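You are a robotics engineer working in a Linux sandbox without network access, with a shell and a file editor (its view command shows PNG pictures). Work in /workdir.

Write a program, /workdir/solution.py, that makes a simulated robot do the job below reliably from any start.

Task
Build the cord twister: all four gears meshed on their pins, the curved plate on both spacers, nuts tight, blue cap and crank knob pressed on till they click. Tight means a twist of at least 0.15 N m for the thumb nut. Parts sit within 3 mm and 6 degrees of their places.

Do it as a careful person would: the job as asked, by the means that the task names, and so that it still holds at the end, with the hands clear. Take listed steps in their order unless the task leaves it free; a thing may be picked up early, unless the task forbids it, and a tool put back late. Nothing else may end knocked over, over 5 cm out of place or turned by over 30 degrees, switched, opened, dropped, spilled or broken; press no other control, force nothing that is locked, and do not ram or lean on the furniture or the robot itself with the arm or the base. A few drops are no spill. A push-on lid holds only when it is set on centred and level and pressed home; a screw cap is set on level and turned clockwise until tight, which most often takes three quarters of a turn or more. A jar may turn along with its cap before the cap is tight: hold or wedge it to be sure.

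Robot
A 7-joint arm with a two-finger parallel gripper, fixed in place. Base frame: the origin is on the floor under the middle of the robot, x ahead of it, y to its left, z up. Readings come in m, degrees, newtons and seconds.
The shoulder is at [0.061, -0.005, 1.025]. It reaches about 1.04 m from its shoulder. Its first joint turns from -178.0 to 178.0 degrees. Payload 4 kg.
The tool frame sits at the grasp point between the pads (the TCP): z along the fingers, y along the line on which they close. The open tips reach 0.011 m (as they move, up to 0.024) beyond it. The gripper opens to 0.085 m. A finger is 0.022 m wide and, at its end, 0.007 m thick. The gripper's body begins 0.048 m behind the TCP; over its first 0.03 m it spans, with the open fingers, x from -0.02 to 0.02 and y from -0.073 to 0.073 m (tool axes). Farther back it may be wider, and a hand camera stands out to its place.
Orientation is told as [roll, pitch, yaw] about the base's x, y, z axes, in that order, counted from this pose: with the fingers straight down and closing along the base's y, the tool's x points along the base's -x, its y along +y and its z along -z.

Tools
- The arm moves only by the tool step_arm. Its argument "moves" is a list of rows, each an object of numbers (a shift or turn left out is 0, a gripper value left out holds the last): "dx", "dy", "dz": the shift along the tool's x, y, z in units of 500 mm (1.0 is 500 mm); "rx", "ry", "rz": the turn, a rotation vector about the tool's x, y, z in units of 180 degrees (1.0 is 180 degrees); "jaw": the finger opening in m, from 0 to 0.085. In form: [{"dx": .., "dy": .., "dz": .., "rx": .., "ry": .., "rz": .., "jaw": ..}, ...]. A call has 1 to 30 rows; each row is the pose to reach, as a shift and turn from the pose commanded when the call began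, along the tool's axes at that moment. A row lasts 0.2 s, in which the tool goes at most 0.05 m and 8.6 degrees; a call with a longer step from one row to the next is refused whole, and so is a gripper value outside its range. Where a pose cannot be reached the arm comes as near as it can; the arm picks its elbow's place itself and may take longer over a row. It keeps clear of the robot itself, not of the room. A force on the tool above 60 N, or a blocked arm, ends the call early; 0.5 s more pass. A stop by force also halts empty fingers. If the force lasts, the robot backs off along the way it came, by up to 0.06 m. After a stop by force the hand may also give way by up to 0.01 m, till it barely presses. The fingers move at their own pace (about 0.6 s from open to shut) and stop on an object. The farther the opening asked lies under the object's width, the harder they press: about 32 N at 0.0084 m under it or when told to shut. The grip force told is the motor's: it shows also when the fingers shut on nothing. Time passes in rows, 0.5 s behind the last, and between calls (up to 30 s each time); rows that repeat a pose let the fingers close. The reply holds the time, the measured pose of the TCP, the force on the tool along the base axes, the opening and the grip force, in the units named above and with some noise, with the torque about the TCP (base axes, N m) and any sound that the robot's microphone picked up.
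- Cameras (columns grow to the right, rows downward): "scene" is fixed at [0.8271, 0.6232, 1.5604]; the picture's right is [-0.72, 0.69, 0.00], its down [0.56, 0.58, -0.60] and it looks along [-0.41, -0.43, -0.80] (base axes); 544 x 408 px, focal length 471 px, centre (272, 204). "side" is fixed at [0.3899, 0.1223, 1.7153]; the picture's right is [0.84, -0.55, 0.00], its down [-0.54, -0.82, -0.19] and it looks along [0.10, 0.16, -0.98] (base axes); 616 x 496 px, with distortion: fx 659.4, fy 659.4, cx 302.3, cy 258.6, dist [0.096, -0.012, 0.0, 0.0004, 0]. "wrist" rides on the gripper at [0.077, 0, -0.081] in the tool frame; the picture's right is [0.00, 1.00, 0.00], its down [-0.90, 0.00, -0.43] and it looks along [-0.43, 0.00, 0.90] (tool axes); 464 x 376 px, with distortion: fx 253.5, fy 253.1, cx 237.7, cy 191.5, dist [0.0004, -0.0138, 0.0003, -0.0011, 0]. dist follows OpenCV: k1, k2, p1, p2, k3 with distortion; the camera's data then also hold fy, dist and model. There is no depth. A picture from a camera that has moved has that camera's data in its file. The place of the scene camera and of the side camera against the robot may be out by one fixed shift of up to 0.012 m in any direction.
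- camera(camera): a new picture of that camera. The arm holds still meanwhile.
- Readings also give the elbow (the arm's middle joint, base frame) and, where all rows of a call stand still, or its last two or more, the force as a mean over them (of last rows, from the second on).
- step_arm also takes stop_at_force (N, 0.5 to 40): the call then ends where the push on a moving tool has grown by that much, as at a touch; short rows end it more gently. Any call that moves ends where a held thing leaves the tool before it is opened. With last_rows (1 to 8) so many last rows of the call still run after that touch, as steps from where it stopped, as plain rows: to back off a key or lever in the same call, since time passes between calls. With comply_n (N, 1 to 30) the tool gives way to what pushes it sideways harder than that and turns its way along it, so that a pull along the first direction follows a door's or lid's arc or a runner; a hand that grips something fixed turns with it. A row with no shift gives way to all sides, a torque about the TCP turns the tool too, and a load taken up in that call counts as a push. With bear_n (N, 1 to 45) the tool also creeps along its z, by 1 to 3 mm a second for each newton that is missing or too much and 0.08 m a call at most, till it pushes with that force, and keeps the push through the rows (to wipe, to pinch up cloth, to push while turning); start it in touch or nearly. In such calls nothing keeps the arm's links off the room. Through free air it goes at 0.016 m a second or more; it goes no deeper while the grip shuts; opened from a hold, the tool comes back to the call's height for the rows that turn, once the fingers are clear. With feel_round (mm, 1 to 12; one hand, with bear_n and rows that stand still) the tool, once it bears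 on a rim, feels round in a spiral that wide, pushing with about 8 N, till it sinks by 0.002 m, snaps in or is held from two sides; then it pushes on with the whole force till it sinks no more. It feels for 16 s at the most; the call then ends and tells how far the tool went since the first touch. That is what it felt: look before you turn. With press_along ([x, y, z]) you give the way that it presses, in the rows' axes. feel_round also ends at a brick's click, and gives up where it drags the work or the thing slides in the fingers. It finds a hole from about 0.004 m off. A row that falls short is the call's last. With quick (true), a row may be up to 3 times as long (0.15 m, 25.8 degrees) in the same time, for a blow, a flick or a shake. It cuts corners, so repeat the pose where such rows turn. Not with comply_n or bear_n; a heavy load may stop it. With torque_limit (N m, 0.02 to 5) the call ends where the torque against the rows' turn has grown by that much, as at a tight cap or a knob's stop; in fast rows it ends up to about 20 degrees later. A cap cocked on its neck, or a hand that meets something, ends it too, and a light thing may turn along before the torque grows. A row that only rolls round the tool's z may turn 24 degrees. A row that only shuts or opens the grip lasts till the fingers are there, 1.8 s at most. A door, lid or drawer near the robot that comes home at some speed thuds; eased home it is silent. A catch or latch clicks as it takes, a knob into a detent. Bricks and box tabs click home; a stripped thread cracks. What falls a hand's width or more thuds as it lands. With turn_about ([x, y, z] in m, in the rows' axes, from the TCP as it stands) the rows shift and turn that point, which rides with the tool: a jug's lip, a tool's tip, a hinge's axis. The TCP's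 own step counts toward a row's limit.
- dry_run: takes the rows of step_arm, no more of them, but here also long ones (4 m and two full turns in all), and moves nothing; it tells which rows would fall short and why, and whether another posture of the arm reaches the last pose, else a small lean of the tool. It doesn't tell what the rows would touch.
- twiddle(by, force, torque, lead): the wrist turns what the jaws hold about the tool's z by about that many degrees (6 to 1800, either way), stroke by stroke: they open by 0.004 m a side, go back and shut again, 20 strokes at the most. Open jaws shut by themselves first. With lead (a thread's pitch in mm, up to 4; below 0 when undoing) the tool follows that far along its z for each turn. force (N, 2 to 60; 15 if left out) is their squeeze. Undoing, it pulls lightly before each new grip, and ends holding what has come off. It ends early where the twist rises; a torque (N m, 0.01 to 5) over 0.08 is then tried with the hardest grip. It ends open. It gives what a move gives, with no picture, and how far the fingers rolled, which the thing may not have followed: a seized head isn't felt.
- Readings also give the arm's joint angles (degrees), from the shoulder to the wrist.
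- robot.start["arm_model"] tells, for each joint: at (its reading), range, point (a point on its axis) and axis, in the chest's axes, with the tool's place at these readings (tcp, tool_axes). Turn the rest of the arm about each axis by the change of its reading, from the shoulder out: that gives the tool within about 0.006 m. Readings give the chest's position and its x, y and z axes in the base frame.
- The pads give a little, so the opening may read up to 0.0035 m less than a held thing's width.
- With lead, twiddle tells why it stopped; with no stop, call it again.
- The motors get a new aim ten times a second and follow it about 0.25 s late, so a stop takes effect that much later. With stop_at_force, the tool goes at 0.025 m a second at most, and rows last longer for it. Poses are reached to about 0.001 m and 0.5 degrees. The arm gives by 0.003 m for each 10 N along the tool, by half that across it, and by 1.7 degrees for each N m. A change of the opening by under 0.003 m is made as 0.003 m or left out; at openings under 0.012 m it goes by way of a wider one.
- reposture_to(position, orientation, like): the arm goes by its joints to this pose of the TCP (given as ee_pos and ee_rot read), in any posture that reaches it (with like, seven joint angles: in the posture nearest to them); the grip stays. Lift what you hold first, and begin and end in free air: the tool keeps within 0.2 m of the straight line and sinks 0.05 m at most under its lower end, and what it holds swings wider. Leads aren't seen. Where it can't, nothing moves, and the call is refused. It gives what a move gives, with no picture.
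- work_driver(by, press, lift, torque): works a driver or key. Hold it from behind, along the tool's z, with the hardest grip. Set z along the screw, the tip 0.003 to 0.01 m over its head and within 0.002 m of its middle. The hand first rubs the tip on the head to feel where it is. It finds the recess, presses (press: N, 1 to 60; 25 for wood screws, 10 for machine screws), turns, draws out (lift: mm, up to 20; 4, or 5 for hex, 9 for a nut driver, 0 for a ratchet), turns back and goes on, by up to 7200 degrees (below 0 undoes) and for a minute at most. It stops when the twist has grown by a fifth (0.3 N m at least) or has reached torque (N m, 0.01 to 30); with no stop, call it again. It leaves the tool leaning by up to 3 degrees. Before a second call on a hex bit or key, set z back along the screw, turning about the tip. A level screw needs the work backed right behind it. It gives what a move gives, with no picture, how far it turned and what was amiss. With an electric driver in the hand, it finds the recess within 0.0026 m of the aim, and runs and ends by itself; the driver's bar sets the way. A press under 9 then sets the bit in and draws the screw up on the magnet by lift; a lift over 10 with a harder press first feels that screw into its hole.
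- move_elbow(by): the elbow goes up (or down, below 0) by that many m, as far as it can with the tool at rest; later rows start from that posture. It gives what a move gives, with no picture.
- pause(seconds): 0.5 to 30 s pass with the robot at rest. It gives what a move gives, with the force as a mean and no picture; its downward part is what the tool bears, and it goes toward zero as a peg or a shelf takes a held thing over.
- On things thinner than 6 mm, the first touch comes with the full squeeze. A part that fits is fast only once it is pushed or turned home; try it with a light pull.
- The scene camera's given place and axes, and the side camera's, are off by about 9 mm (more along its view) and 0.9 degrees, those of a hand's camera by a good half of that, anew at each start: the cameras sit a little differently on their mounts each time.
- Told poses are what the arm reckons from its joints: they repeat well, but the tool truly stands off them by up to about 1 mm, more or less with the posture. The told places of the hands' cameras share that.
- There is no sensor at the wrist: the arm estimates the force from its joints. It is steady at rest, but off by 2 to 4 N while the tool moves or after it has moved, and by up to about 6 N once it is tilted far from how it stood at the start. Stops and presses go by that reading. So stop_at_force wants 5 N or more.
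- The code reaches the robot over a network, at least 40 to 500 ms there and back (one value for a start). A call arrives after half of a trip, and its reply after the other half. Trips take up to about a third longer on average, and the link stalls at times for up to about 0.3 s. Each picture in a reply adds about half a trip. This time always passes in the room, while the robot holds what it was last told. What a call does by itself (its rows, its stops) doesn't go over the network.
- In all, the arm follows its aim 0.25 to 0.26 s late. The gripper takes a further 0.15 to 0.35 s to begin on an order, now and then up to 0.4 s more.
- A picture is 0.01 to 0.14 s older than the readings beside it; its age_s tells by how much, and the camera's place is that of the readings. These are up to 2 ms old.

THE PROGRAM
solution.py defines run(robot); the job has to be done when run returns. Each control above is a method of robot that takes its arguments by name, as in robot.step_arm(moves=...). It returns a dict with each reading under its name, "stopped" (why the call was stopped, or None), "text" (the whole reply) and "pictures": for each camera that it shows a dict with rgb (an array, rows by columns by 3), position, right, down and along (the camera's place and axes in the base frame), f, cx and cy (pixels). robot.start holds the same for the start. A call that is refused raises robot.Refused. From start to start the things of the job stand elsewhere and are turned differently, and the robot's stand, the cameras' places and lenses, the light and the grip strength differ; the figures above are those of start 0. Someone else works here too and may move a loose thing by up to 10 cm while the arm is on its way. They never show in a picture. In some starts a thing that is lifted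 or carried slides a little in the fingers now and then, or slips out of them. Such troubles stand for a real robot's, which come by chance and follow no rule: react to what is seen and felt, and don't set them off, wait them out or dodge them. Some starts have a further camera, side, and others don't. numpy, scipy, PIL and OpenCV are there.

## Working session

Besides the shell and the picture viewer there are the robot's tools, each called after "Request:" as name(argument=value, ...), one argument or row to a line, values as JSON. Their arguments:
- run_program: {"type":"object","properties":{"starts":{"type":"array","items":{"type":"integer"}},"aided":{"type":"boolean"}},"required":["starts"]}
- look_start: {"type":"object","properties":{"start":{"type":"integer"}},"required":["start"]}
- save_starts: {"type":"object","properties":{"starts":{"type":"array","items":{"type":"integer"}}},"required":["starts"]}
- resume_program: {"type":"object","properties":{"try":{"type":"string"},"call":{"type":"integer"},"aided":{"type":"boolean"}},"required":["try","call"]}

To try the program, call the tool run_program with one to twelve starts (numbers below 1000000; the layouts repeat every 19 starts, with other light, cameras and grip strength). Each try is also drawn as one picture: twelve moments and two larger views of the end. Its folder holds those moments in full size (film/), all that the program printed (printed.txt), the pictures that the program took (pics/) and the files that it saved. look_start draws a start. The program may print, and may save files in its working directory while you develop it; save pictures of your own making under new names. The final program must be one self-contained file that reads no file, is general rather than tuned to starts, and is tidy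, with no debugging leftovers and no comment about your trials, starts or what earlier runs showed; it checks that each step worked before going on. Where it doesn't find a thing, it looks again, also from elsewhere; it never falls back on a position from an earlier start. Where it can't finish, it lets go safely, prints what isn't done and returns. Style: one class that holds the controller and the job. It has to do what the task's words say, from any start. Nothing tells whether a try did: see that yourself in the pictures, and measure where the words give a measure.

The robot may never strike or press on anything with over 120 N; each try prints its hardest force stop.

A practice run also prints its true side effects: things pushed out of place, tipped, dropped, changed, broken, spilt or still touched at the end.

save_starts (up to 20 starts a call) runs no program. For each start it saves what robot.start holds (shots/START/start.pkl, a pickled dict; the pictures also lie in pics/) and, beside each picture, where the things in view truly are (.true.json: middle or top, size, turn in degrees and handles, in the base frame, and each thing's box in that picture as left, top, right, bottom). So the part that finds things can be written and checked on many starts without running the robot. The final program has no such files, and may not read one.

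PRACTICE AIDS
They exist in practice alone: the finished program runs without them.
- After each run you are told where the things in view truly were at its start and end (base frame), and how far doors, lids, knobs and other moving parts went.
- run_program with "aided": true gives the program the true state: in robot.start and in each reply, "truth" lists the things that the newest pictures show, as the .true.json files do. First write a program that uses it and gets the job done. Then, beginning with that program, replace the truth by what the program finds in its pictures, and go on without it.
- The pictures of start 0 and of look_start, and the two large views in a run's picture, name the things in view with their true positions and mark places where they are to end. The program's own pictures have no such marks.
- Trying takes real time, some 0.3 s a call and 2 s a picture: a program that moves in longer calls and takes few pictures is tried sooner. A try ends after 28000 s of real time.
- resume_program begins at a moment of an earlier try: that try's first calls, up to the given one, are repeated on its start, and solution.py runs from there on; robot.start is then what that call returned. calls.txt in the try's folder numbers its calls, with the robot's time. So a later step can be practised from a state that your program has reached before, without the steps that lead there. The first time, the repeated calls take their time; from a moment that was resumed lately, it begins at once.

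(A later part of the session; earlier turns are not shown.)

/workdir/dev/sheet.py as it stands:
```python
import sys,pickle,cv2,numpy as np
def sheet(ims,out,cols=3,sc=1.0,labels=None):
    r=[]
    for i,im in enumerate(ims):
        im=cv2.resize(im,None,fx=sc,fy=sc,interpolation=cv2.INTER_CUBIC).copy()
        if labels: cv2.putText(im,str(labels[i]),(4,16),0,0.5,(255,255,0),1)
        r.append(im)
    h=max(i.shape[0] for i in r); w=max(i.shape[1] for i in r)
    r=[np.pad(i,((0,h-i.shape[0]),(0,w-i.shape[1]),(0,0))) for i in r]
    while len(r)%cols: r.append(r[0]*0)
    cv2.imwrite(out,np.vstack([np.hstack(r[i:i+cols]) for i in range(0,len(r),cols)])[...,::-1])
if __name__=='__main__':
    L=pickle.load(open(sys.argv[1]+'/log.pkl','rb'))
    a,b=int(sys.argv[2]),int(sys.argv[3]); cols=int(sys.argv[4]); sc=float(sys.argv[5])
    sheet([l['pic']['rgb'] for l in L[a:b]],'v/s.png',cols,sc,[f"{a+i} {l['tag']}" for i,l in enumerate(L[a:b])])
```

```bash
cd /workdir && ls && wc -l src/*.py dev/*.py && cat src/a_geom.py src/b_shape.py
```

```text
__pycache__
dev
mont.py
pics
runs
shots
solution.py
src
start0
tr.py
v
   95 src/a_geom.py
  113 src/b_shape.py
  120 src/c_vision.py
   95 src/d_kit.py
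  117 src/e_search.py
  122 src/f_hand.py
   36 src/g_board.py
   52 src/h_relief.py
   43 dev/core0.py
   10 dev/crop1.py
   61 dev/lib.py
   46 dev/m1.py
  153 dev/m2.py
   25 dev/m3.py
   15 dev/sheet.py
    7 dev/t1.py
    9 dev/t10.py
    8 dev/t11.py
   25 dev/t2.py
   37 dev/t3.py
   24 dev/t4.py
   19 dev/t5.py
   11 dev/t6.py
   35 dev/t7.py
   26 dev/t8.py
   15 dev/t9.py
 1319 total
"""Builds the cord twister from its loose parts.

The parts are found with the wrist camera by fitting their known shapes to the edges in its
pictures.  Each one is set upright if need be, taken from above, and put on its pin by feel.
Lengths are in metres and angles in degrees; shapes are written in millimetres.
"""
from types import SimpleNamespace as Record

import cv2
import numpy as np
from scipy import ndimage
from scipy.spatial.transform import Rotation

MM = 0.001
UP = np.array([0.0, 0.0, 1.0])
TOOL_DOWN = np.diag([-1.0, 1.0, -1.0])


# ---------------------------------------------------------------- frames

def unit(v):
    v = np.asarray(v, float)
    return v / np.maximum(np.linalg.norm(v, axis=-1, keepdims=True), 1e-12)


def wrap(angle, period=360.0):
    return (angle + period / 2) % period - period / 2


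def turn(vector):
    """Rotation matrix of a rotation vector in degrees."""
    return cv2.Rodrigues(np.radians(np.asarray(vector, float)))[0]


def turn_vector(matrix):
    return Rotation.from_matrix(matrix[:3, :3]).as_rotvec(degrees=True)


def frame(position=(0, 0, 0), axes=None):
    pose = np.eye(4)
    pose[:3, 3] = position
    if axes is not None:
        pose[:3, :3] = axes
    return pose


def spin(angle):
    return frame(axes=turn([0, 0, angle]))


def inverse(pose):
    return frame(-pose[:3, :3].T @ pose[:3, 3], pose[:3, :3].T)


def apply(pose, points):
    return np.asarray(points, float) @ pose[:3, :3].T + pose[:3, 3]


def shifted(pose, by):
    return frame(pose[:3, 3] + by, pose[:3, :3])


def nudged(pose, step):
    """The pose moved in its own axes by six numbers: millimetres, then degrees."""
    return pose @ frame(np.asarray(step[:3]) * MM, turn(step[3:6]))


def heading(v):
    return np.degrees(np.arctan2(v[1], v[0]))


def direction(angle):
    return np.array([np.cos(np.radians(angle)), np.sin(np.radians(angle)), 0.0])


def angle_between(a, b):
    return np.degrees(np.arccos(np.clip(unit(a) @ unit(b), -1, 1)))


def tilt_of(pose):
    return angle_between(pose[:3, 2], UP)


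def swing(a, b):
    """The least rotation that takes direction a to direction b."""
    axis = np.cross(a, b)
    if np.linalg.norm(axis) < 1e-9:
        axis = np.cross(a, [1.0, 0.3, 0.1])
    return turn(unit(axis) * angle_between(a, b))


def tool_axes(yaw, lean=0.0):
    """Fingers down; a positive lean swings the fingertips toward the camera's side."""
    return turn([0, 0, yaw]) @ TOOL_DOWN @ turn([0, lean, 0])


# ---------------------------------------------------------------- shapes

def circle(radius, z, centre=(0.0, 0.0), gap=1.2 * MM):
    """Points on a level circle, with their tangents."""
    a = np.linspace(0, 2 * np.pi, max(10, int(2 * np.pi * radius / gap)), endpoint=False)
    c, s = np.cos(a), np.sin(a)
    return np.c_[centre[0] + radius * c, centre[1] + radius * s, z + 0 * a, -s, c, 0 * a]


def segment(a, b, gap=1.2 * MM):
    """Points on a straight line, with their tangents."""
    a, b = np.asarray(a, float), np.asarray(b, float)
    n = max(1, int(round(np.linalg.norm(b - a) / gap)))
    t = (np.arange(n)[:, None] + 0.5) / n
    return np.c_[a + t * (b - a), np.tile(unit(b - a), (n, 1))]


def lathe(profile, rims=(), at=(0, 0), sides=True):
    """A turned solid from (radius, height) pairs, with the circles that show as edges."""
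    profile, at = np.array(profile, float) * MM, np.array(at, float) * MM
    edges = [circle(r * MM, z * MM, at) for r, z in rims]
    return Record(profile=profile, at=at, sides=sides, outline=None,
                  low=profile[0, 1], high=profile[-1, 1], edges=edges)


def prism(outline, low, high, holes=(), gap=1.2, foot=True):
    """An upright solid from its outline and its (x, y, radius) holes."""
    outline, low, high = np.array(outline, float) * MM, low * MM, high * MM
    edges = [circle(r * MM, high, (x * MM, y * MM)) for x, y, r in holes]
    for z in (high, low) if foot else (high,):
        edges += [segment([*a, z], [*b, z], gap * MM)
                  for a, b in zip(outline, np.roll(outline, -1, 0))]
    cell, corner = 0.2 * MM, outline.min(0) - MM
    size = np.ceil((outline.max(0) + MM - corner) / cell).astype(int)
    mask = np.zeros(size[::-1], np.uint8)
    cv2.fillPoly(mask, [np.round((outline - corner) / cell).astype(np.int32)], 1)
    inward = cv2.distanceTransform(mask, cv2.DIST_L2, 3) * cell
    return Record(outline=outline, low=low, high=high, edges=edges, inward=inward,
                  corner=corner, cell=cell, bevel=0.0)


def slab(outline, low, high, bevel):
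    """A prism with rounded top edges, which show clearly only where they are its horizon."""
    solid = prism(outline, low, high - bevel)
    solid.edges, solid.bevel = [], bevel * MM
    return solid


def toothed(count, flank):
    """Outline of a gear with a tooth along x, from (radius, half width) pairs up one flank."""
    flank = np.array(flank, float)
    half = np.arcsin(flank[:, 1] / flank[:, 0])
    angles = np.r_[-half, half[::-1]] + 2 * np.pi / count * np.arange(count)[:, None]
    radii = np.r_[flank[:, 0], flank[::-1, 0]]
    return np.c_[(radii * np.cos(angles)).ravel(), (radii * np.sin(angles)).ravel()]


def box_outline(length, width, at=(0, 0)):
    return np.array([[-1, -1], [1, -1], [1, 1], [-1, 1]]) * [length / 2, width / 2] + at


def inside(solids, points, margin=0.0):
    """Which points lie in the solids, deeper than the margin."""
    hit = np.zeros(points.shape[:-1], bool)
    z = points[..., 2]
    for solid in solids:
        near = (z > solid.low + margin) & (z < solid.high - margin)
        p = points[near]
        if solid.outline is None:
            radius = np.interp(p[:, 2], solid.profile[:, 1], solid.profile[:, 0])
            hit[near] |= np.hypot(*(p[:, :2] - solid.at).T) < radius - margin
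        else:
            i = np.round((p[:, :2] - solid.corner) / solid.cell).astype(int)
            i = np.clip(i, 0, np.array(solid.inward.shape[::-1]) - 1)
            hit[near] |= solid.inward[i[:, 1], i[:, 0]] > max(margin, 0)
    return hit


RAY_STEPS = np.r_[0.8, 1.6, 2.6, np.arange(4, 50, 2.0)] * MM


def visible_edges(solids, eye):
    """Edge points and tangents (n x 6) that an eye sees, all in the shape's own frame."""
    edges = []
    for solid in solids:
        edges += solid.edges
        if solid.outline is None and solid.sides:
            away = eye[:2] - solid.at
            for (r0, z0), (r1, z1) in zip(solid.profile, solid.profile[1:]):
                if z1 - z0 < 0.5 * MM:
                    continue
                cosine = (r0 + (r1 - r0) / (z1 - z0) * (eye[2] - z0)) / (np.hypot(*away) + 1e-9)
                for side in (-1, 1) if abs(cosine) < 1 else ():
                    e = direction(heading(away) + side * np.degrees(np.arccos(cosine)))[:2]
                    edges.append(segment([*(solid.at + r0 * e), z0], [*(solid.at + r1 * e), z1]))
        elif solid.outline is not None and solid.bevel:
            for a, b in zip(solid.outline, np.roll(solid.outline, -1, 0)):
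                a, b = np.r_[a, solid.high], np.r_[b, solid.high]
                along = unit(b - a)
                out = np.cross(along, UP)
                if (eye - a) @ out < -5 * MM:
                    shift = solid.bevel * (unit(np.cross(along, eye - a)) - out)
                    edges.append(segment(a + shift + 3 * MM * along, b + shift - 3 * MM * along,
                                         2.5 * MM))
    edges = np.vstack(edges)
    return edges[~hidden(solids, edges[:, :3], eye)]


def hidden(solids, points, eye):
    rays = points[:, None] + RAY_STEPS[:, None] * unit(eye - points)[:, None]
    return inside(solids, rays, 0.3 * MM).any(1)
```

```bash
cd /workdir && cat src/c_vision.py src/d_kit.py
```

```text
# ---------------------------------------------------------------- pictures

def make_view(picture):
    """A picture with its lens and its told place."""
    axes = np.c_[picture["right"], picture["down"], picture["along"]]
    told = frame(picture["position"], Rotation.from_matrix(axes).as_matrix())
    return Record(rgb=np.asarray(picture["rgb"], np.float32), told=told, pose=told, cover=None,
                  focal=np.array([picture["f"], picture.get("fy", picture["f"])]),
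                  centre=np.array([picture["cx"], picture["cy"]]) - 0.5,
                  lens=np.array(picture.get("dist", np.zeros(5)), float))


def pixels(view, local):
    """Pixels of points that are given in the camera's frame."""
    depth = np.maximum(local[..., 2], 0.005)
    x, y = np.clip(local[..., 0] / depth, -1.6, 1.6), np.clip(local[..., 1] / depth, -1.6, 1.6)
    k1, k2, p1, p2, k3 = view.lens
    r2 = x * x + y * y
    gain = 1 + r2 * (k1 + r2 * (k2 + r2 * k3))
    u = x * gain + 2 * p1 * x * y + p2 * (r2 + 2 * x * x)
    v = y * gain + p1 * (r2 + 2 * y * y) + 2 * p2 * x * y
    return np.stack([u, v], -1) * view.focal + view.centre


def project(view, points):
    return pixels(view, apply(inverse(view.pose), points))


def sample(image, uv, border=cv2.BORDER_REPLICATE):
    """The image at the pixels uv (rows x columns x 2)."""
    return cv2.remap(image, uv.astype(np.float32), None, cv2.INTER_LINEAR, borderMode=border)


def in_sight(view, uv, depth=1.0):
    """Which pixels lie in the picture with nothing known to be nearer than depth."""
    size = np.array(view.rgb.shape[1::-1])
    seen = ((uv > 2) & (uv < size - 3)).all(-1)
    if view.cover is not None:
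        i = np.clip(np.round(uv).astype(int), 0, size - 1)
        seen &= view.cover[i[..., 1], i[..., 0]] > depth
    return seen


def disc(radius):
    return cv2.getStructuringElement(cv2.MORPH_ELLIPSE, (2 * int(radius) + 1,) * 2)


def covered(view, parts):
    """A copy of the view in which these parts hide what lies behind them."""
    depth = np.full(view.cover.shape, 9, np.float32)
    for part in parts:
        local = apply(inverse(view.pose) @ part.pose, part.kind.skin)
        uv = np.round(pixels(view, local)).astype(int)
        inner = ((uv >= 0) & (uv < depth.shape[::-1])).all(1)
        np.minimum.at(depth, (uv[inner, 1], uv[inner, 0]), local[inner, 2] + 3 * MM)
    return Record(**{**vars(view), "cover": np.minimum(view.cover, cv2.erode(depth, disc(3)))})


def trace(view, local, edges):
    """Pixels and unit normals of edge points; local is the shape's pose seen from the camera."""
    points = apply(local, edges[:, :3])
    uv = pixels(view, points)
    along = pixels(view, points + 0.1 * MM * edges[:, 3:] @ local[:3, :3].T) - uv
    return uv, unit(along) @ [[0, 1], [-1, 0]]


def seek_edges(view, uv, normal, reach):
    """Offset along each normal of the best edge within reach, and that edge's contrast."""
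    offsets = np.arange(-np.ceil(reach) - 1.5, np.ceil(reach) + 1.6, 0.5)
    spots = uv[:, None] + offsets[:, None] * normal[:, None]
    side = (normal @ [[0, 0.7], [-0.7, 0]])[:, None]
    colour = (sample(view.rgb, spots + side) + sample(view.rgb, spots - side)) / 2
    change = np.linalg.norm(colour[:, 4:] - colour[:, :-4], axis=2)
    offsets, mid = offsets[3:-3], change[:, 1:-1]
    contrast = mid / (colour.mean((1, 2))[:, None] + 40)
    peak = (mid >= change[:, :-2]) & (mid >= change[:, 2:])
    merit = peak * np.sqrt(contrast) * np.exp(-0.5 * (offsets / (0.7 * reach)) ** 2)
    rows, best = np.arange(len(uv)), merit.argmax(1)
    left, top, right = (change[rows, best + k] for k in range(3))
    fine = np.clip(0.25 * (right - left) / np.maximum(2 * top - left - right, 1e-6), -0.25, 0.25)
    return offsets[best] + fine, contrast[rows, best] * peak[rows, best]


def fit_edges(layout, values, sigma, reaches=(5, 3.5, 2.5, 2, 1.5, 1.5), prior=None):
    """Adjusts the values until the shapes' edges lie on the pictures' edges.

    layout(values) lists (view, solids, pose of the solids seen from the camera).  sigma holds
    the values near the prior.  Returns the values and, for each entry, the share of edge
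    points that found an edge.
    """
    values, sigma = np.array(values, float), np.asarray(sigma, float)
    prior = values.copy() if prior is None else np.asarray(prior, float)
    for reach in reaches:
        entries = layout(values)
        moved = [layout(values + 0.02 * row) for row in np.eye(len(values))]
        normal_matrix, gradient = np.diag(1 / sigma ** 2), (prior - values) / sigma ** 2
        shares = []
        for k, (view, solids, local) in enumerate(entries):
            edges = visible_edges(solids, inverse(local)[:3, 3])
            uv, normal = trace(view, local, edges)
            seen = in_sight(view, uv, apply(local, edges[:, :3])[:, 2])
            if seen.sum() < 8:
                shares.append(np.nan)
                continue
            edges, uv, normal = edges[seen], uv[seen], normal[seen]
            offset, contrast = seek_edges(view, uv, normal, reach)
            slope = np.zeros((len(uv), len(values)))
            for j, other in enumerate(moved):
                if not np.array_equal(other[k][2], local):
                    step = pixels(view, apply(other[k][2], edges[:, :3])) - uv
                    slope[:, j] = (step * normal).sum(1) / 0.02
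            trust = contrast ** 2 / (contrast ** 2 + 0.13 ** 2)
            weight = trust / (1 + (offset / (0.4 * reach)) ** 2)
            normal_matrix += slope.T @ (slope * weight[:, None])
            gradient += slope.T @ (weight * offset)
            shares.append(np.mean(trust * np.exp(-0.5 * (offset / 0.7) ** 2)))
        values += 1.3 * np.linalg.solve(normal_matrix, gradient)
    return values, np.array(shares)


# ---------------------------------------------------------------- the kit

BOARD_SIZE = np.array([500, 210]) * MM
BOARD_HEIGHT = 9.2 * MM
BASE_HEIGHT = 22 * MM
AXLE = np.array([0, -12.0])
GEAR_PINS = [AXLE + 51.8 * direction(a)[:2] for a in (45, 90, 135)]
STUDS = [AXLE + 54.0 * direction(a)[:2] for a in (-3, 183)]
CRANK_HOLE = np.array([24.5, 0, 10])

BASE_SLAB = [slab(box_outline(158.8, 122.9), -22, 0, 1.1)]
AXLE_SOLIDS = [lathe([(9, 0), (9, 0.4)], [(9, 0.4)], AXLE),
               lathe([(4, 0.4), (4, 28), (3, 29), (3, 36), (2, 37)],
                     [(4, 28), (3, 36), (2, 37)], AXLE)]
PIN_SOLIDS = [[lathe([(6, 0), (6, 0.4)], [(6, 0.4)], at),
               lathe([(2.95, 0.4), (2.95, 14.8), (2, 15.8)], [(2.95, 14.8), (2, 15.8)], at)]
              for at in GEAR_PINS]
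STUD_SOLIDS = [[lathe([(2.9, 0), (2.9, 29), (2, 30)], [(2.9, 0), (2.9, 20), (2.9, 29), (2, 30)], at)]
               for at in STUDS]
BASE_SOLIDS = BASE_SLAB + AXLE_SOLIDS + sum(PIN_SOLIDS + STUD_SOLIDS, [])


def skin_of(solids):
    """Points about a millimetre apart on the surface of the solids."""
    span = np.arange(-80, 80.1) * MM
    low, high = min(solid.low for solid in solids), max(solid.high for solid in solids)
    levels = np.linspace(low + 0.1 * MM, high - 0.1 * MM, int((high - low) / MM))
    grid = np.stack(np.meshgrid(span, span, levels), -1)
    filled = inside(solids, grid)
    return grid[filled & ~ndimage.binary_erosion(filled)], grid[ndimage.binary_erosion(filled)]


def kind(name, count, solids, colour, grip, width, teeth=0, rough=None, hull=()):
    """A kind of part, standing on z = 0.  grip is the span of heights that the pads may hold,
    colour is a mean and a spread of tints, rough a plainer shape for the first search and
    hull what else takes up room."""
    bulk = solids + list(hull)
    skin, body = skin_of(bulk)
    body = body[inside(solids, body)]
    return Record(name=name, count=count, solids=solids, rough=rough or solids, bulk=bulk,
                  colour=np.array(colour, np.float32), grip=np.array(grip) * MM, width=width * MM,
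                  teeth=teeth, top=skin[:, 2].max(), skin=skin, middle=UP * body.mean(0),
                  core=body[np.random.default_rng(0).choice(len(body), 60)],
                  radius=np.hypot(*skin[:, :2].T).max())


def plate_outline():
    arc = np.array([direction(a)[:2] for a in np.linspace(-14.6, 194.6, 22)])
    return np.r_[67.9 * arc, 37.7 * arc[::-1]]


def knurl_outline():
    return np.array([(11.9 if i % 2 else 13.6) * direction(11.25 * i)[:2] for i in range(32)])


RED_GEAR = kind(
    "big red gear", 1,
    [prism(toothed(24, [(32.5, 3.0), (35.8, 2.2), (38.75, 0.9)]), 0, 10,
           [(*CRANK_HOLE[:2], 3.2)], gap=2.5),
     lathe([(11, 10), (11, 28)], [(11, 10), (11, 28), (4.2, 28)])],
    [(0.9, 0.05, -0.1), (0.35, 0.15, 0.8)], (12, 28), 22, teeth=24)
HOOK_GEAR = kind(
    "white hook gear", 3,
    [prism(toothed(10, [(11.5, 2.0), (15, 2.1), (17.8, 0.9)]), 0, 9.3, gap=2),
     lathe([(6.95, 9.3), (6.95, 24.3), (4, 29)], [(6.95, 24.3), (4, 29)])],
    [(0.02, 0.06, 0.3), (0.12, 0.15, 0.4)], (11, 24), 14, teeth=10,
    hull=[lathe([(1.5, 29), (1.5, 33), (6, 38), (6, 43), (3, 46)])])
SPACER = kind(
    "black spacer", 2,
    [lathe([(8.5, 0), (8.5, 14)], [(8.5, 0), (3.35, 0), (8.5, 14), (3.35, 14)])],
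    [(0.02, 0, -0.8), (0.13, 0.15, 0.5)], (0, 14), 17)
PLATE = kind(
    "curved plate", 1,
    [prism(plate_outline(), 0, 6, [(*(at - AXLE), 7.7) for at in GEAR_PINS]
           + [(*(at - AXLE), 3.55) for at in STUDS], gap=2.5)],
    [(0.15, 0.2, 0.35), (0.12, 0.14, 0.35)], (0, 6), 30.2)
NUT_COLLAR = lathe([(7.5, 0), (7.5, 5)], [(7.5, 0), (3.35, 0)])
NUT = kind(
    "thumb nut", 2, [prism(knurl_outline(), 5, 14, [(0, 0, 3.35)], gap=2), NUT_COLLAR],
    [(0.25, 0.95, -0.6), (0.15, 0.35, 0.8)], (5, 14), 26.6, teeth=16,
    rough=[lathe([(12.9, 5), (12.9, 14)], [(12.9, 5), (12.9, 14), (3.35, 14)]), NUT_COLLAR])
CAP = kind(
    "blue hub cap", 1,
    [lathe([(9.5, 0), (9.5, 12.1), (6.5, 13.7), (3.3, 14.7), (0, 15)],
           [(9.5, 0), (3.2, 0), (9.5, 12.1)])],
    [(-0.45, -0.33, 0), (0.25, 0.2, 0.8)], (0, 12), 19)
KNOB = kind(
    "crank knob", 1,
    [lathe([(2, 0), (2.9, 1), (2.9, 9)], [(2, 0)]),
     lathe([(5.1, 9), (4.2, 23.7), (8.4, 37.6), (8.55, 49.5), (8.1, 56), (4.2, 60.2)],
           [(5.1, 9), (4.2, 60.2)])],
    [(0.43, 0.4, -0.15), (0.15, 0.17, 0.7)], (37, 56), 17)
KINDS = [RED_GEAR, HOOK_GEAR, SPACER, PLATE, NUT, CAP, KNOB]
```

```bash
cd /workdir && cat src/e_search.py src/f_hand.py
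```

```text
# ---------------------------------------------------------------- finding a part's pose

def tints(rgb, white):
    """Redness, yellowness and lightness of colours, as logarithms against the grey felt."""
    r, g, b = np.moveaxis(np.log((rgb + 8) / (white + 8)), -1, 0)
    return np.stack([r - g, g - b, (r + g + b) / 3], -1).astype(np.float32)


def likeness(tint, colour):
    return 1 / (1 + 0.25 * (((tint - colour[0]) / colour[1]) ** 2).sum(-1) ** 1.5)


def clue_maps(view, part_kind, middle, reach):
    """Round a pixel: how strong the edges are in eight directions, then the colour's likeness."""
    size = 2 * reach + 1
    patch = cv2.getRectSubPix(view.rgb, (size, size), tuple(map(float, middle)))
    patch = cv2.GaussianBlur(patch, (0, 0), 0.7)
    level = cv2.GaussianBlur(patch.mean(2), (0, 0), 3) + 40
    gx, gy = (cv2.Sobel(patch, -1, *d) / (4 * level[..., None]) for d in ((1, 0), (0, 1)))
    xx, xy, yy = (gx * gx).sum(2), (gx * gy).sum(2), (gy * gy).sum(2)
    maps = []
    for a in np.arange(8) * np.pi / 8:
        c, s = np.cos(a), np.sin(a)
        across = c * c * xx + 2 * c * s * xy + s * s * yy
        maps.append(across / (across + 4 * (xx + yy - across) + 0.15 ** 2))
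    maps.append(likeness(tints(patch, view.white), part_kind.colour))
    spots = np.stack(np.meshgrid(*[np.arange(size) - reach] * 2), -1) + middle
    return np.where(in_sight(view, spots), np.array(maps), 0.15).astype(np.float32)


def attitudes(part_kind, tilts):
    """Rotations that sample the ways in which a part may rest at the given tilts."""
    step = 10 if part_kind is KNOB else 20
    phases = np.arange(3) * 120 / part_kind.teeth if part_kind.teeth in (10, 24) else [0]
    found = []
    for tilt in tilts:
        count = max(1, int(round(360 * np.sin(np.radians(tilt)) / step)))
        count = max(count, 6) if 0 < tilt < 180 else count
        found += [turn(tilt * direction(a)) @ turn([0, 0, phase])
                  for a in np.arange(count) * 360 / count for phase in phases]
    return found


def search_poses(views, part_kind, middle, spread, rotations, keep=4):
    """The poses, with the part's middle near the given one, that best explain the pictures."""
    steps = [np.linspace(-s, s, 2 * int(round(s / (1.2 * MM))) + 1) for s in spread]
    places = middle + np.stack(np.meshgrid(*steps), -1).reshape(-1, 3)
    size = np.linalg.norm(part_kind.skin - part_kind.middle, axis=1).max()
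    looks = []
    for view in views:
        centre = np.round(project(view, middle))
        shifts = np.round(project(view, places) - centre).astype(int)
        slack = np.abs(shifts).max()
        extent = int(1.5 * size * view.focal[0] / apply(inverse(view.pose), middle)[2]) + 3
        maps = clue_maps(view, part_kind, centre, extent + slack)
        windows = np.lib.stride_tricks.sliding_window_view(maps, (2 * slack + 1,) * 2, (1, 2))
        looks.append((view, centre, shifts + slack, extent, windows))
    results = []
    for rotation in rotations:
        pose = frame(middle - rotation @ part_kind.middle, rotation)
        total = 0
        for view, centre, shifts, extent, windows in looks:
            local = inverse(view.pose) @ pose
            uv, normal = trace(view, local, visible_edges(part_kind.rough, inverse(local)[:3, 3]))
            bins = np.round(np.arctan2(normal[:, 1], normal[:, 0]) * 8 / np.pi).astype(int) % 8
            core = pixels(view, apply(local, part_kind.core))
            for layer, spots, weight in ((bins, uv, 1.0), (8, core, 0.5)):
                x, y = np.clip(np.round(spots - centre).astype(int) + extent, 0, 2 * extent).T
                total = total + weight * windows[layer, y, x].mean(0)[shifts[:, 1], shifts[:, 0]]
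        best = total.argmax()
        results.append((total[best], shifted(pose, places[best] - middle)))
    chosen = []
    for _, pose in sorted(results, key=lambda result: -result[0]):
        if len(chosen) < keep and all(angle_between(pose[:3, 2], other[:3, 2]) > 22
                                      for other in chosen):
            chosen.append(pose)
    return chosen


def refine_pose(views, part_kind, pose, sigma=(3, 3, 3, 8, 8, 10), reaches=(3.5, 2.5, 2, 1.5, 1.5),
                solids=None):
    """Fits a part's pose to the edges.  Returns it with a score between 0 and about 1."""
    pivot = frame(part_kind.middle)
    solids = solids or part_kind.solids

    def pose_at(values):
        return nudged(pose @ pivot, values) @ inverse(pivot)

    def layout(values):
        return [(view, solids, inverse(view.pose) @ pose_at(values)) for view in views]

    values, shares = fit_edges(layout, np.zeros(6), sigma, reaches)
    if np.isnan(shares).all():
        return pose, 0.0
    colour = []
    for view, _, local in layout(values):
        uv = pixels(view, apply(local, part_kind.core))
        uv = uv[in_sight(view, uv)]
        if len(uv):
            tint = tints(sample(view.rgb, uv[None]), view.white)
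            colour.append(likeness(tint, part_kind.colour).mean())
    return pose_at(values), np.nanmean(shares) + 0.3 * (np.mean(colour or [0]) - 0.5)


def best_pose(views, part_kind, middle, spread, tilts):
    """Searches and then refines; returns the best pose and its score."""
    fits = []
    for pose in search_poses(views, part_kind, middle, spread, attitudes(part_kind, tilts)):
        if part_kind is NUT:
            pose, _ = refine_pose(views, NUT, pose, reaches=(3.5, 2.5, 2), solids=NUT.rough)
            fits += [refine_pose(views, NUT, pose @ spin(a), reaches=(2, 1.5, 1.5))
                     for a in (0, 7.5, 15)]
        else:
            fits.append(refine_pose(views, part_kind, pose))
    return max(fits, key=lambda fit: fit[1])



# ---------------------------------------------------------------- the hand and the arm

MOUNT = frame([0.077, 0, -0.0813], turn([0, -25.5, 0]) @ turn([0, 0, 90]))
WIDEST = 85 * MM
UPPER_ARM, FOREARM, WRIST = 0.4208, 0.3143, 0.3095


def tip_reach(opening):
    """How far the fingertips stand beyond the tool's origin."""
    return np.sqrt((57.5 * MM) ** 2 - (opening / 2 - 5.7 * MM) ** 2) - 33.4 * MM


def finger_blocks(opening):
    """One finger as convex blocks: half widths along x and (y, z) corners, in millimetres."""
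    y, z = opening / 2 / MM, tip_reach(opening) / MM
    shut = 1 - opening / WIDEST
    heel, knuckle = (y + 25.7, z - 51), (62 - 7 * shut ** 2, -87.5 + 24 * shut)

    def link(*joints):
        return [joint + 6.5 * direction(a)[:2] for joint in joints for a in range(0, 360, 45)]

    return [(8.5, [(y, z), (y + 7.5, z), (y + 7.5, z - 2.5), (y, z - 2.5)]),
            (11, [(y, z - 2.5), (y + 7.5, z - 2.5), (y + 7.5, z - 38), (y, z - 38)]),
            (7.5, [(y + 7, z - 3), (y + 11, z - 8), (y + 14.5, z - 38), (y + 7, z - 38)]),
            (19.5, link((y + 7.8, z - 44.5), (13.2, -77.7))),
            (13, link((y + 7.8, z - 46), heel, knuckle))]


def block_corners(half, outline, side):
    return np.array([(x, side * y, z) for x in (-half, half) for y, z in outline]) * MM


def finger_mask(view, mount, opening, margin):
    """The pixels that the fingers cover."""
    mask = np.zeros(view.rgb.shape[:2], np.uint8)
    for block in finger_blocks(opening):
        for side in (-1, 1):
            points = apply(inverse(mount), block_corners(*block, side))
            uv = points[:, :2] / np.maximum(points[:, 2:], 0.01) * view.focal + view.centre
            cv2.fillConvexPoly(mask, cv2.convexHull(np.round(uv).astype(np.int32)), 1)
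    return cv2.dilate(mask, disc(margin)) > 0


def attitude(pose, shoulder):
    """The tool's lean as a rotation vector, and its yaw, counted so that it never wraps."""
    lean = swing(-UP, pose[:3, 2])
    easy = heading(pose[:3, 3] - shoulder) + 180
    return np.r_[turn_vector(lean)[:2], easy + wrap(heading(-lean.T @ pose[:3, 0]) - easy)]


def route(start, end, shoulder, stride=45 * MM):
    """Poses one row apart from start to end; the wrist turns the way that its joint allows."""
    first, last = attitude(start, shoulder), attitude(end, shoulder)
    shift = end[:3, 3] - start[:3, 3]
    count = int(max(np.linalg.norm(shift) / stride, np.linalg.norm(last - first) / 8)) + 1
    while True:
        poses = [start]
        for t in np.arange(1, count + 1) / count:
            x, y, yaw = first + t * (last - first)
            poses.append(frame(start[:3, 3] + t * shift, turn([x, y, 0]) @ tool_axes(yaw)))
        if all(np.linalg.norm(turn_vector(inverse(a) @ b)) < 8.4 for a, b in zip(poses, poses[1:])):
            return poses[1:]
        count += 1


def row(step):
    """A shift and turn of the tool in the units of step_arm."""
    values = np.r_[step[:3, 3] / 0.5, turn_vector(step) / 180]
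    return dict(zip(("dx", "dy", "dz", "rx", "ry", "rz"), map(float, values)))


def about(axis, angles):
    """Rotation matrices about y or z by an array of angles in radians."""
    return Rotation.from_rotvec(np.ravel(angles)[:, None] * np.eye(3)[axis]).as_matrix()


def three_joints(matrices):
    """The angles (z, y, z) that make up each rotation."""
    m = matrices
    return (np.arctan2(m[:, 1, 2], m[:, 0, 2]), np.arccos(np.clip(m[:, 2, 2], -1, 1)),
            np.arctan2(m[:, 2, 1], -m[:, 2, 0]))


def postures(poses, shoulder):
    """For each tool pose, how strained the arm's easiest posture is, and its joint angles."""
    reach = poses[:, :3, 3] - WRIST * poses[:, :3, 2] - shoulder
    length = np.linalg.norm(reach, axis=1)
    bend = np.arccos(np.clip((length ** 2 - UPPER_ARM ** 2 - FOREARM ** 2)
                             / (2 * UPPER_ARM * FOREARM), -1, 1))
    line = about(2, np.arctan2(reach[:, 1], reach[:, 0])) @ about(1, np.arccos(reach[:, 2] / length))
    raised = about(1, -np.arctan2(FOREARM * np.sin(bend), UPPER_ARM + FOREARM * np.cos(bend)))
    strains, joints = [], []
    for swivel in (0, -20, 20, -40, 40):
        upper = line @ turn([0, 0, swivel]) @ raised
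        q1, q2, q3 = three_joints(upper)
        hand = (upper @ about(1, bend)).transpose(0, 2, 1) @ poses[:, :3, :3] @ turn([0, 0, 180])
        q5, q6, q7 = three_joints(hand)
        for flip, sign in ((0, 1), (np.pi, -1)):
            q = wrap(np.degrees(np.c_[q1, q2, -q3, bend, flip - q5, sign * q6, flip - q7]))
            beyond = np.c_[np.abs(q[:, 3] - 81) - 46, np.abs(q[:, 4]) - 125, np.abs(q[:, 5]) - 97,
                           (np.abs(q[:, 6]) - 115) / 2.5, (20 - np.abs(q[:, 5])) / 2.5] / 14
            strains.append((np.maximum(beyond, 0) ** 3).sum(1) + (swivel / 100) ** 2 + 0.03 * flip)
            joints.append(q)
    best, each = np.argmin(strains, 0), np.arange(len(poses))
    return np.array(strains)[best, each], np.array(joints)[best, each]


SIGHT_LINE = turn([0, -12, 0]) @ UP


def viewpoint(target, distance, yaw, lean, shoulder):
    """A tool pose from which the camera sees the target clear of the fingers; the tool is
    tipped outward as far as the arm needs to get there."""
    sideways = unit(np.cross(target - shoulder, UP))
    poses = []
    for tip in range(0, 50, 4):
        axes = turn(tip * sideways) @ tool_axes(yaw, lean)
        poses.append(frame(target - axes @ (distance * SIGHT_LINE + MOUNT[:3, 3]), axes))
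    strain, _ = postures(np.array(poses), shoulder)
    return poses[np.argmin(np.maximum(strain, 0.3))]
```

```bash
cd /workdir && cat src/g_board.py src/h_relief.py dev/lib.py dev/m3.py
```

```text
# ---------------------------------------------------------------- finding the board

def box_mean(image, size, cell):
    return cv2.blur(image, tuple(2 * int(round(s / cell / 2)) + 1 for s in size))


def spot_board(view, shoulder):
    """Where a picture shows a grey board with a brown base on it: its pose and a score."""
    cell = 8 * MM
    span = np.arange(-1.15, 1.15, cell)
    grid = np.stack(np.meshgrid(span, span, [0.0]), -1)[:, :, 0]
    within_reach = np.abs(np.linalg.norm(grid, axis=2) - 0.6) < 0.3
    ring = BOARD_SIZE + 50 * MM
    share = BOARD_SIZE.prod() / ring.prod()
    soft = cv2.GaussianBlur(view.rgb, (0, 0), 1.0)
    redness, yellowness, lightness = np.moveaxis(tints(soft, 140.0), -1, 0)
    grey = (np.abs(redness + 0.02) < 0.13) & (np.abs(yellowness + 0.03) < 0.16) & (lightness > -0.8)
    brown = (redness > 0.08) & (yellowness > -0.03) & (yellowness < redness + 0.1)
    clues = np.dstack([grey, brown]).astype(np.float32)
    best = (None, 0.0)
    for drop in np.arange(0.12, 0.43, 0.05):
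        middle = shoulder - drop * UP
        plan = sample(clues, project(view, middle + grid), cv2.BORDER_CONSTANT)
        for yaw in range(0, 180, 4):
            spots = grid @ turn([0, 0, yaw]).T
            grey, brown = np.moveaxis(sample(plan, (spots[..., :2] - span[0]) / cell), -1, 0)
            on = box_mean(grey, BOARD_SIZE, cell)
            round_it = (box_mean(grey, ring, cell) - share * on) / (1 - share)
            score = (on - round_it + 0.3 * box_mean(brown - grey, (0.1, 0.1), cell)) * within_reach
            at = np.unravel_index(score.argmax(), score.shape)
            if score[at] > best[1]:
                outward = yaw + 180 * (spots[at] @ direction(yaw + 90) < 0)
                best = frame(middle + spots[at] - BOARD_HEIGHT * UP, turn([0, 0, outward])), score[at]
    return best


# ---------------------------------------------------------------- heights from two pictures

def stereo_points(a, b, low, high):
    """Points between two heights that both views show."""
    between = b.pose[:3, 3] - a.pose[:3, 3]
    across = unit(between)
    along = unit(across * across[2] - UP)
    axes = np.c_[across, np.cross(along, across), along]
    focal, size = 230.0, 500
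    scale = focal * np.linalg.norm(between)
    ahead = unit(a.pose[:3, 2] + b.pose[:3, 2] + 2 * a.hand[:3, 2]) @ axes
    middle = focal * ahead[:2] / ahead[2]
    eye = a.pose[2, 3]
    least = int(scale / (eye - low)) - 8
    count = 16 * int(np.ceil((scale / max(eye - high, 0.09) + 8 - least) / 16))
    columns, rows = np.meshgrid(*[np.arange(size)] * 2)
    u, v = columns - size / 2 + middle[0], rows - size / 2 + middle[1]
    images, valid = [], []
    for view, shift in ((a, least / 2), (b, -least / 2)):
        rays = np.dstack([u + shift, v, np.full_like(u, focal)])
        uv = pixels(view, rays @ axes.T @ view.pose[:3, :3])
        valid.append(cv2.erode(in_sight(view, uv).astype(np.uint8), disc(1)) > 0)
        images.append(np.log(sample(cv2.GaussianBlur(view.rgb, (0, 0), 0.6), uv) + 20))
    if (valid[0] & valid[1]).sum() < 1000:
        return np.zeros((0, 3))
    images[1] += np.median((images[0] - images[1])[valid[0] & valid[1]], axis=0)
    noise = np.random.default_rng(0).integers(0, 255, (2, size, size, 3))
    images = [np.pad(np.where(seen[..., None], np.clip((image - 3) * 97, 0, 255), fill)
                     .astype(np.uint8), ((0, 0), (count, 0), (0, 0)))
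              for image, seen, fill in zip(images, valid, noise)]
    matcher = cv2.StereoSGBM_create(
        0, count, 5, P1=900, P2=6000, disp12MaxDiff=1, preFilterCap=31, uniquenessRatio=8,
        speckleWindowSize=80, speckleRange=1, mode=cv2.STEREO_SGBM_MODE_HH)
    offset = matcher.compute(*images)[:, count:] / 16
    inner = [cv2.erode(seen.astype(np.uint8), disc(3)) > 0 for seen in valid]
    match = np.clip(np.round(columns - offset).astype(int), 0, size - 1)
    good = (offset > 0.5) & inner[0] & inner[1][rows, match]
    rays = np.dstack([u + least / 2, v, np.full_like(u, focal)])[good]
    points = rays / focal * (scale / (offset[good] + least))[:, None] @ axes.T + a.pose[:3, 3]
    return points[(points[:, 2] > low) & (points[:, 2] < high)]


def table_level(points):
    """The height at which the table, the board and the base's top all have points."""
    edges = np.arange(points[:, 2].min() - 0.04, points[:, 2].max() + 0.04, 0.5 * MM)
    counts = ndimage.gaussian_filter1d(np.histogram(points[:, 2], edges)[0].astype(float), 2.5)
    middles = edges[:-1] + 0.25 * MM
    support = sum(np.sqrt(np.interp(middles + step, middles, counts))
                  for step in (0, BOARD_HEIGHT, BOARD_HEIGHT + BASE_HEIGHT))
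    return middles[support.argmax()]
import sys,glob,pickle,json,time
sys.path.insert(0,'/workdir/dev')
from sheet import sheet
for _f in sorted(glob.glob('/workdir/src/[a-w]_*.py')): exec(compile(open(_f).read(),_f,'exec'))
np.set_printoptions(precision=2,suppress=True,linewidth=170)
def overlay(view,items,sc=4,pad=12,box=None):
    P=[]
    for solids,local in items:
        e=visible_edges(solids,inverse(local)[:3,3]); uv,n=trace(view,local,e); P.append(uv[in_sight(view,uv,apply(local,e[:,:3])[:,2])])
    uv=np.vstack(P)
    if box is None:
        if not len(uv): return np.zeros((10,10,3),np.uint8)
        lo=np.maximum(uv.min(0)-pad,0).astype(int); hi=(uv.max(0)+pad).astype(int)
    else: lo,hi=np.array(box[:2]),np.array(box[2:])
    im=view.rgb[lo[1]:hi[1],lo[0]:hi[0]].clip(0,255).astype(np.uint8)
    if sc>20: sc=sc/max(im.shape[:2])
    im=cv2.resize(im,None,fx=sc,fy=sc,interpolation=cv2.INTER_CUBIC)
    for q in ((uv-lo+0.5)*sc-0.5): cv2.circle(im,tuple(np.round(q).astype(int).tolist()),1,(0,255,0),-1)
    return im
def shapefit(build,g0,gs,layout,v0,vs,reaches=(4,3,2,2,1.5,1.5,1.5,1.2,1.2,1.2)):
    """joint fit of shape numbers g (nearest-edge derivative) and layout values"""
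    from scipy.spatial import cKDTree
    g=np.array(g0,float); v=np.array(v0,float); x0=np.r_[g,v]; sig=np.r_[gs,vs]; n=len(g)
    for reach in reaches:
        S=build(g); SS=[build(g+0.05*r) for r in np.eye(n)]; E=layout(v); M=[layout(v+0.02*r) for r in np.eye(len(v))]
        H=np.diag(1/sig**2); b=(x0-np.r_[g,v])/sig**2; sh=[]
        for k,(view,_,local) in enumerate(E):
            eye=inverse(local)[:3,3]; e=visible_edges(S,eye); uv,nm=trace(view,local,e); ok=in_sight(view,uv); e,uv,nm=e[ok],uv[ok],nm[ok]
            if len(e)<5: continue
            off,con=seek_edges(view,uv,nm,reach); J=np.zeros((len(e),len(sig)))
            for j in range(n):
                e2=visible_edges(SS[j],eye); d,i=cKDTree(e2[:,:3]).query(e[:,:3]); dd=e2[i,:3]-e[:,:3]; tt=unit(e[:,3:]+e2[i,3:]); dd-=tt*(dd*tt).sum(1)[:,None]
                dd[np.linalg.norm(dd,axis=1)>0.12*MM]=0
                J[:,j]=((pixels(view,apply(local,e[:,:3]+dd))-uv)*nm).sum(1)/0.05
            for j,o in enumerate(M):
                if not np.array_equal(o[k][2],local): J[:,n+j]=((pixels(view,apply(o[k][2],e[:,:3]))-uv)*nm).sum(1)/0.02
            tr=con**2/(con**2+0.13**2); w=tr/(1+(off/(0.4*reach))**2)
            H+=J.T@(J*w[:,None]); b+=J.T@(w*off); sh.append(np.mean(tr*np.exp(-.5*(off/.7)**2)))
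        d=1.2*np.linalg.solve(H,b); g+=d[:n]; v+=d[n:]
    return g,v,np.array(sh)
def load(r): return [l for l in pickle.load(open(f'/workdir/runs/{r}/log.pkl','rb'))]
def rough_free():
    m=np.ones((376,464),np.uint8)
    cv2.fillPoly(m,[np.array([(0,376),(0,290),(40,285),(90,225),(150,225),(150,290),(105,376)]),np.array([(464,376),(464,290),(415,285),(360,225),(305,225),(305,290),(350,376)])],0)
    return m>0
def calibrated(r):
    L=load(r); x=np.load(f'/workdir/dev/x_{r}.npy'); V=[]
    for l in L[:-1]:
        v=make_view(l['pic']); v.cover=rough_free()*9.; v.told=shifted(v.told,-x[12:]); v.pose=nudged(v.told,x[:6]); v.tag=l['tag']; V.append(v)
    T=L[-1]['truth']; pl=[t for t in T if 'plate' in t['name']][0]; U=turn([0,0,pl['yaw']+90]); c=np.array(pl['centre'])-U@[0.2,0.03,0]; c[2]=0.75
    return V,T,frame(c,U)
RUNS=['005_start1','005_start5','005_start13','005_start15','005_start17','005_start18']
def kind_of(name):
    for k in KINDS:
        if k.name==name or (k is PLATE and 'plate' in name): return k
def felt_white(v,F):
    g=np.stack(np.meshgrid(np.arange(-.23,.23,.005),np.arange(-.09,.09,.005),[.009]),-1).reshape(-1,3)
    uv=project(v,apply(F,g)); uv=uv[in_sight(v,uv)]
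    if len(uv)<50: return None
    c=sample(v.rgb,uv[None])[0]; lg=np.log(c+8); k=np.abs(lg[:,0]-lg[:,2])<0.3
    return np.median(c[k],0) if k.sum()>30 else None
exec(open('/workdir/dev/m2.py').read().split('def G_')[0])
def run(robot):
    np.set_printoptions(precision=1,suppress=True,linewidth=200)
    a=X(robot); S=a.shoulder
    def go(P,**kw):
        while True:
            R=route(a.tcp,P,S); a.follow(R[:20],**kw)
            if len(R)<=20 or a.reply['stopped']: break
        if 'out of reach' in a.reply['text']: a.say('SHORT')
    try:
        board,sc=max((spot_board(make_view(p),S) for p in robot.start['pictures'].values()),key=lambda f:f[1])
        u=heading(board[:3,0]); easy=heading(board[:3,3]-S)+180; side=1 if abs(wrap(u-easy))<=90 else -1; yaw=u if side>0 else u+180
        P=viewpoint(apply(board,[-.035,0,0]),.34,yaw,12,S)
        a.read(robot.reposture_to(position=P[:3,3].tolist(),orientation=Rotation.from_matrix(P[:3,:3]@TOOL_DOWN).as_euler('xyz',degrees=True).tolist(),like=postures(P[None],S)[1][0].tolist()))
        V=[a.look('high')]; go(shifted(P,board[:3,0]*.07)); V.append(a.look('high'))
        pts=stereo_points(*V,board[2,3]-.08,board[2,3]+.13); board[2,3]=table_level(pts); a.say('level %.4f'%board[2,3],a.reply['joint angles'],postures(a.tcp[None],S)[1]); a.log[-1]['board']=board
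        for x in np.linspace(.36,-.36,13):
            go(viewpoint(apply(board,[x,.04,0]),.28,yaw,12,S)); a.look('survey')
        c=board[:3,3]+.031*UP; d=wrap(yaw-easy)
        for dy,lean in((d,-12),(0,0),(-d,25),(-d,-12)):
            go(viewpoint(c-direction(easy+dy)*.0+direction(easy+dy)*(.03 if lean<=0 else 0),.19,easy+dy,lean,S)); a.look('cal')
        a.say('end',a.reply['joint angles'])
        a.log.append(dict(tag='truth',truth=robot.start.get('truth')))
    finally:
        pickle.dump(a.log,open('log.pkl','wb'))
```

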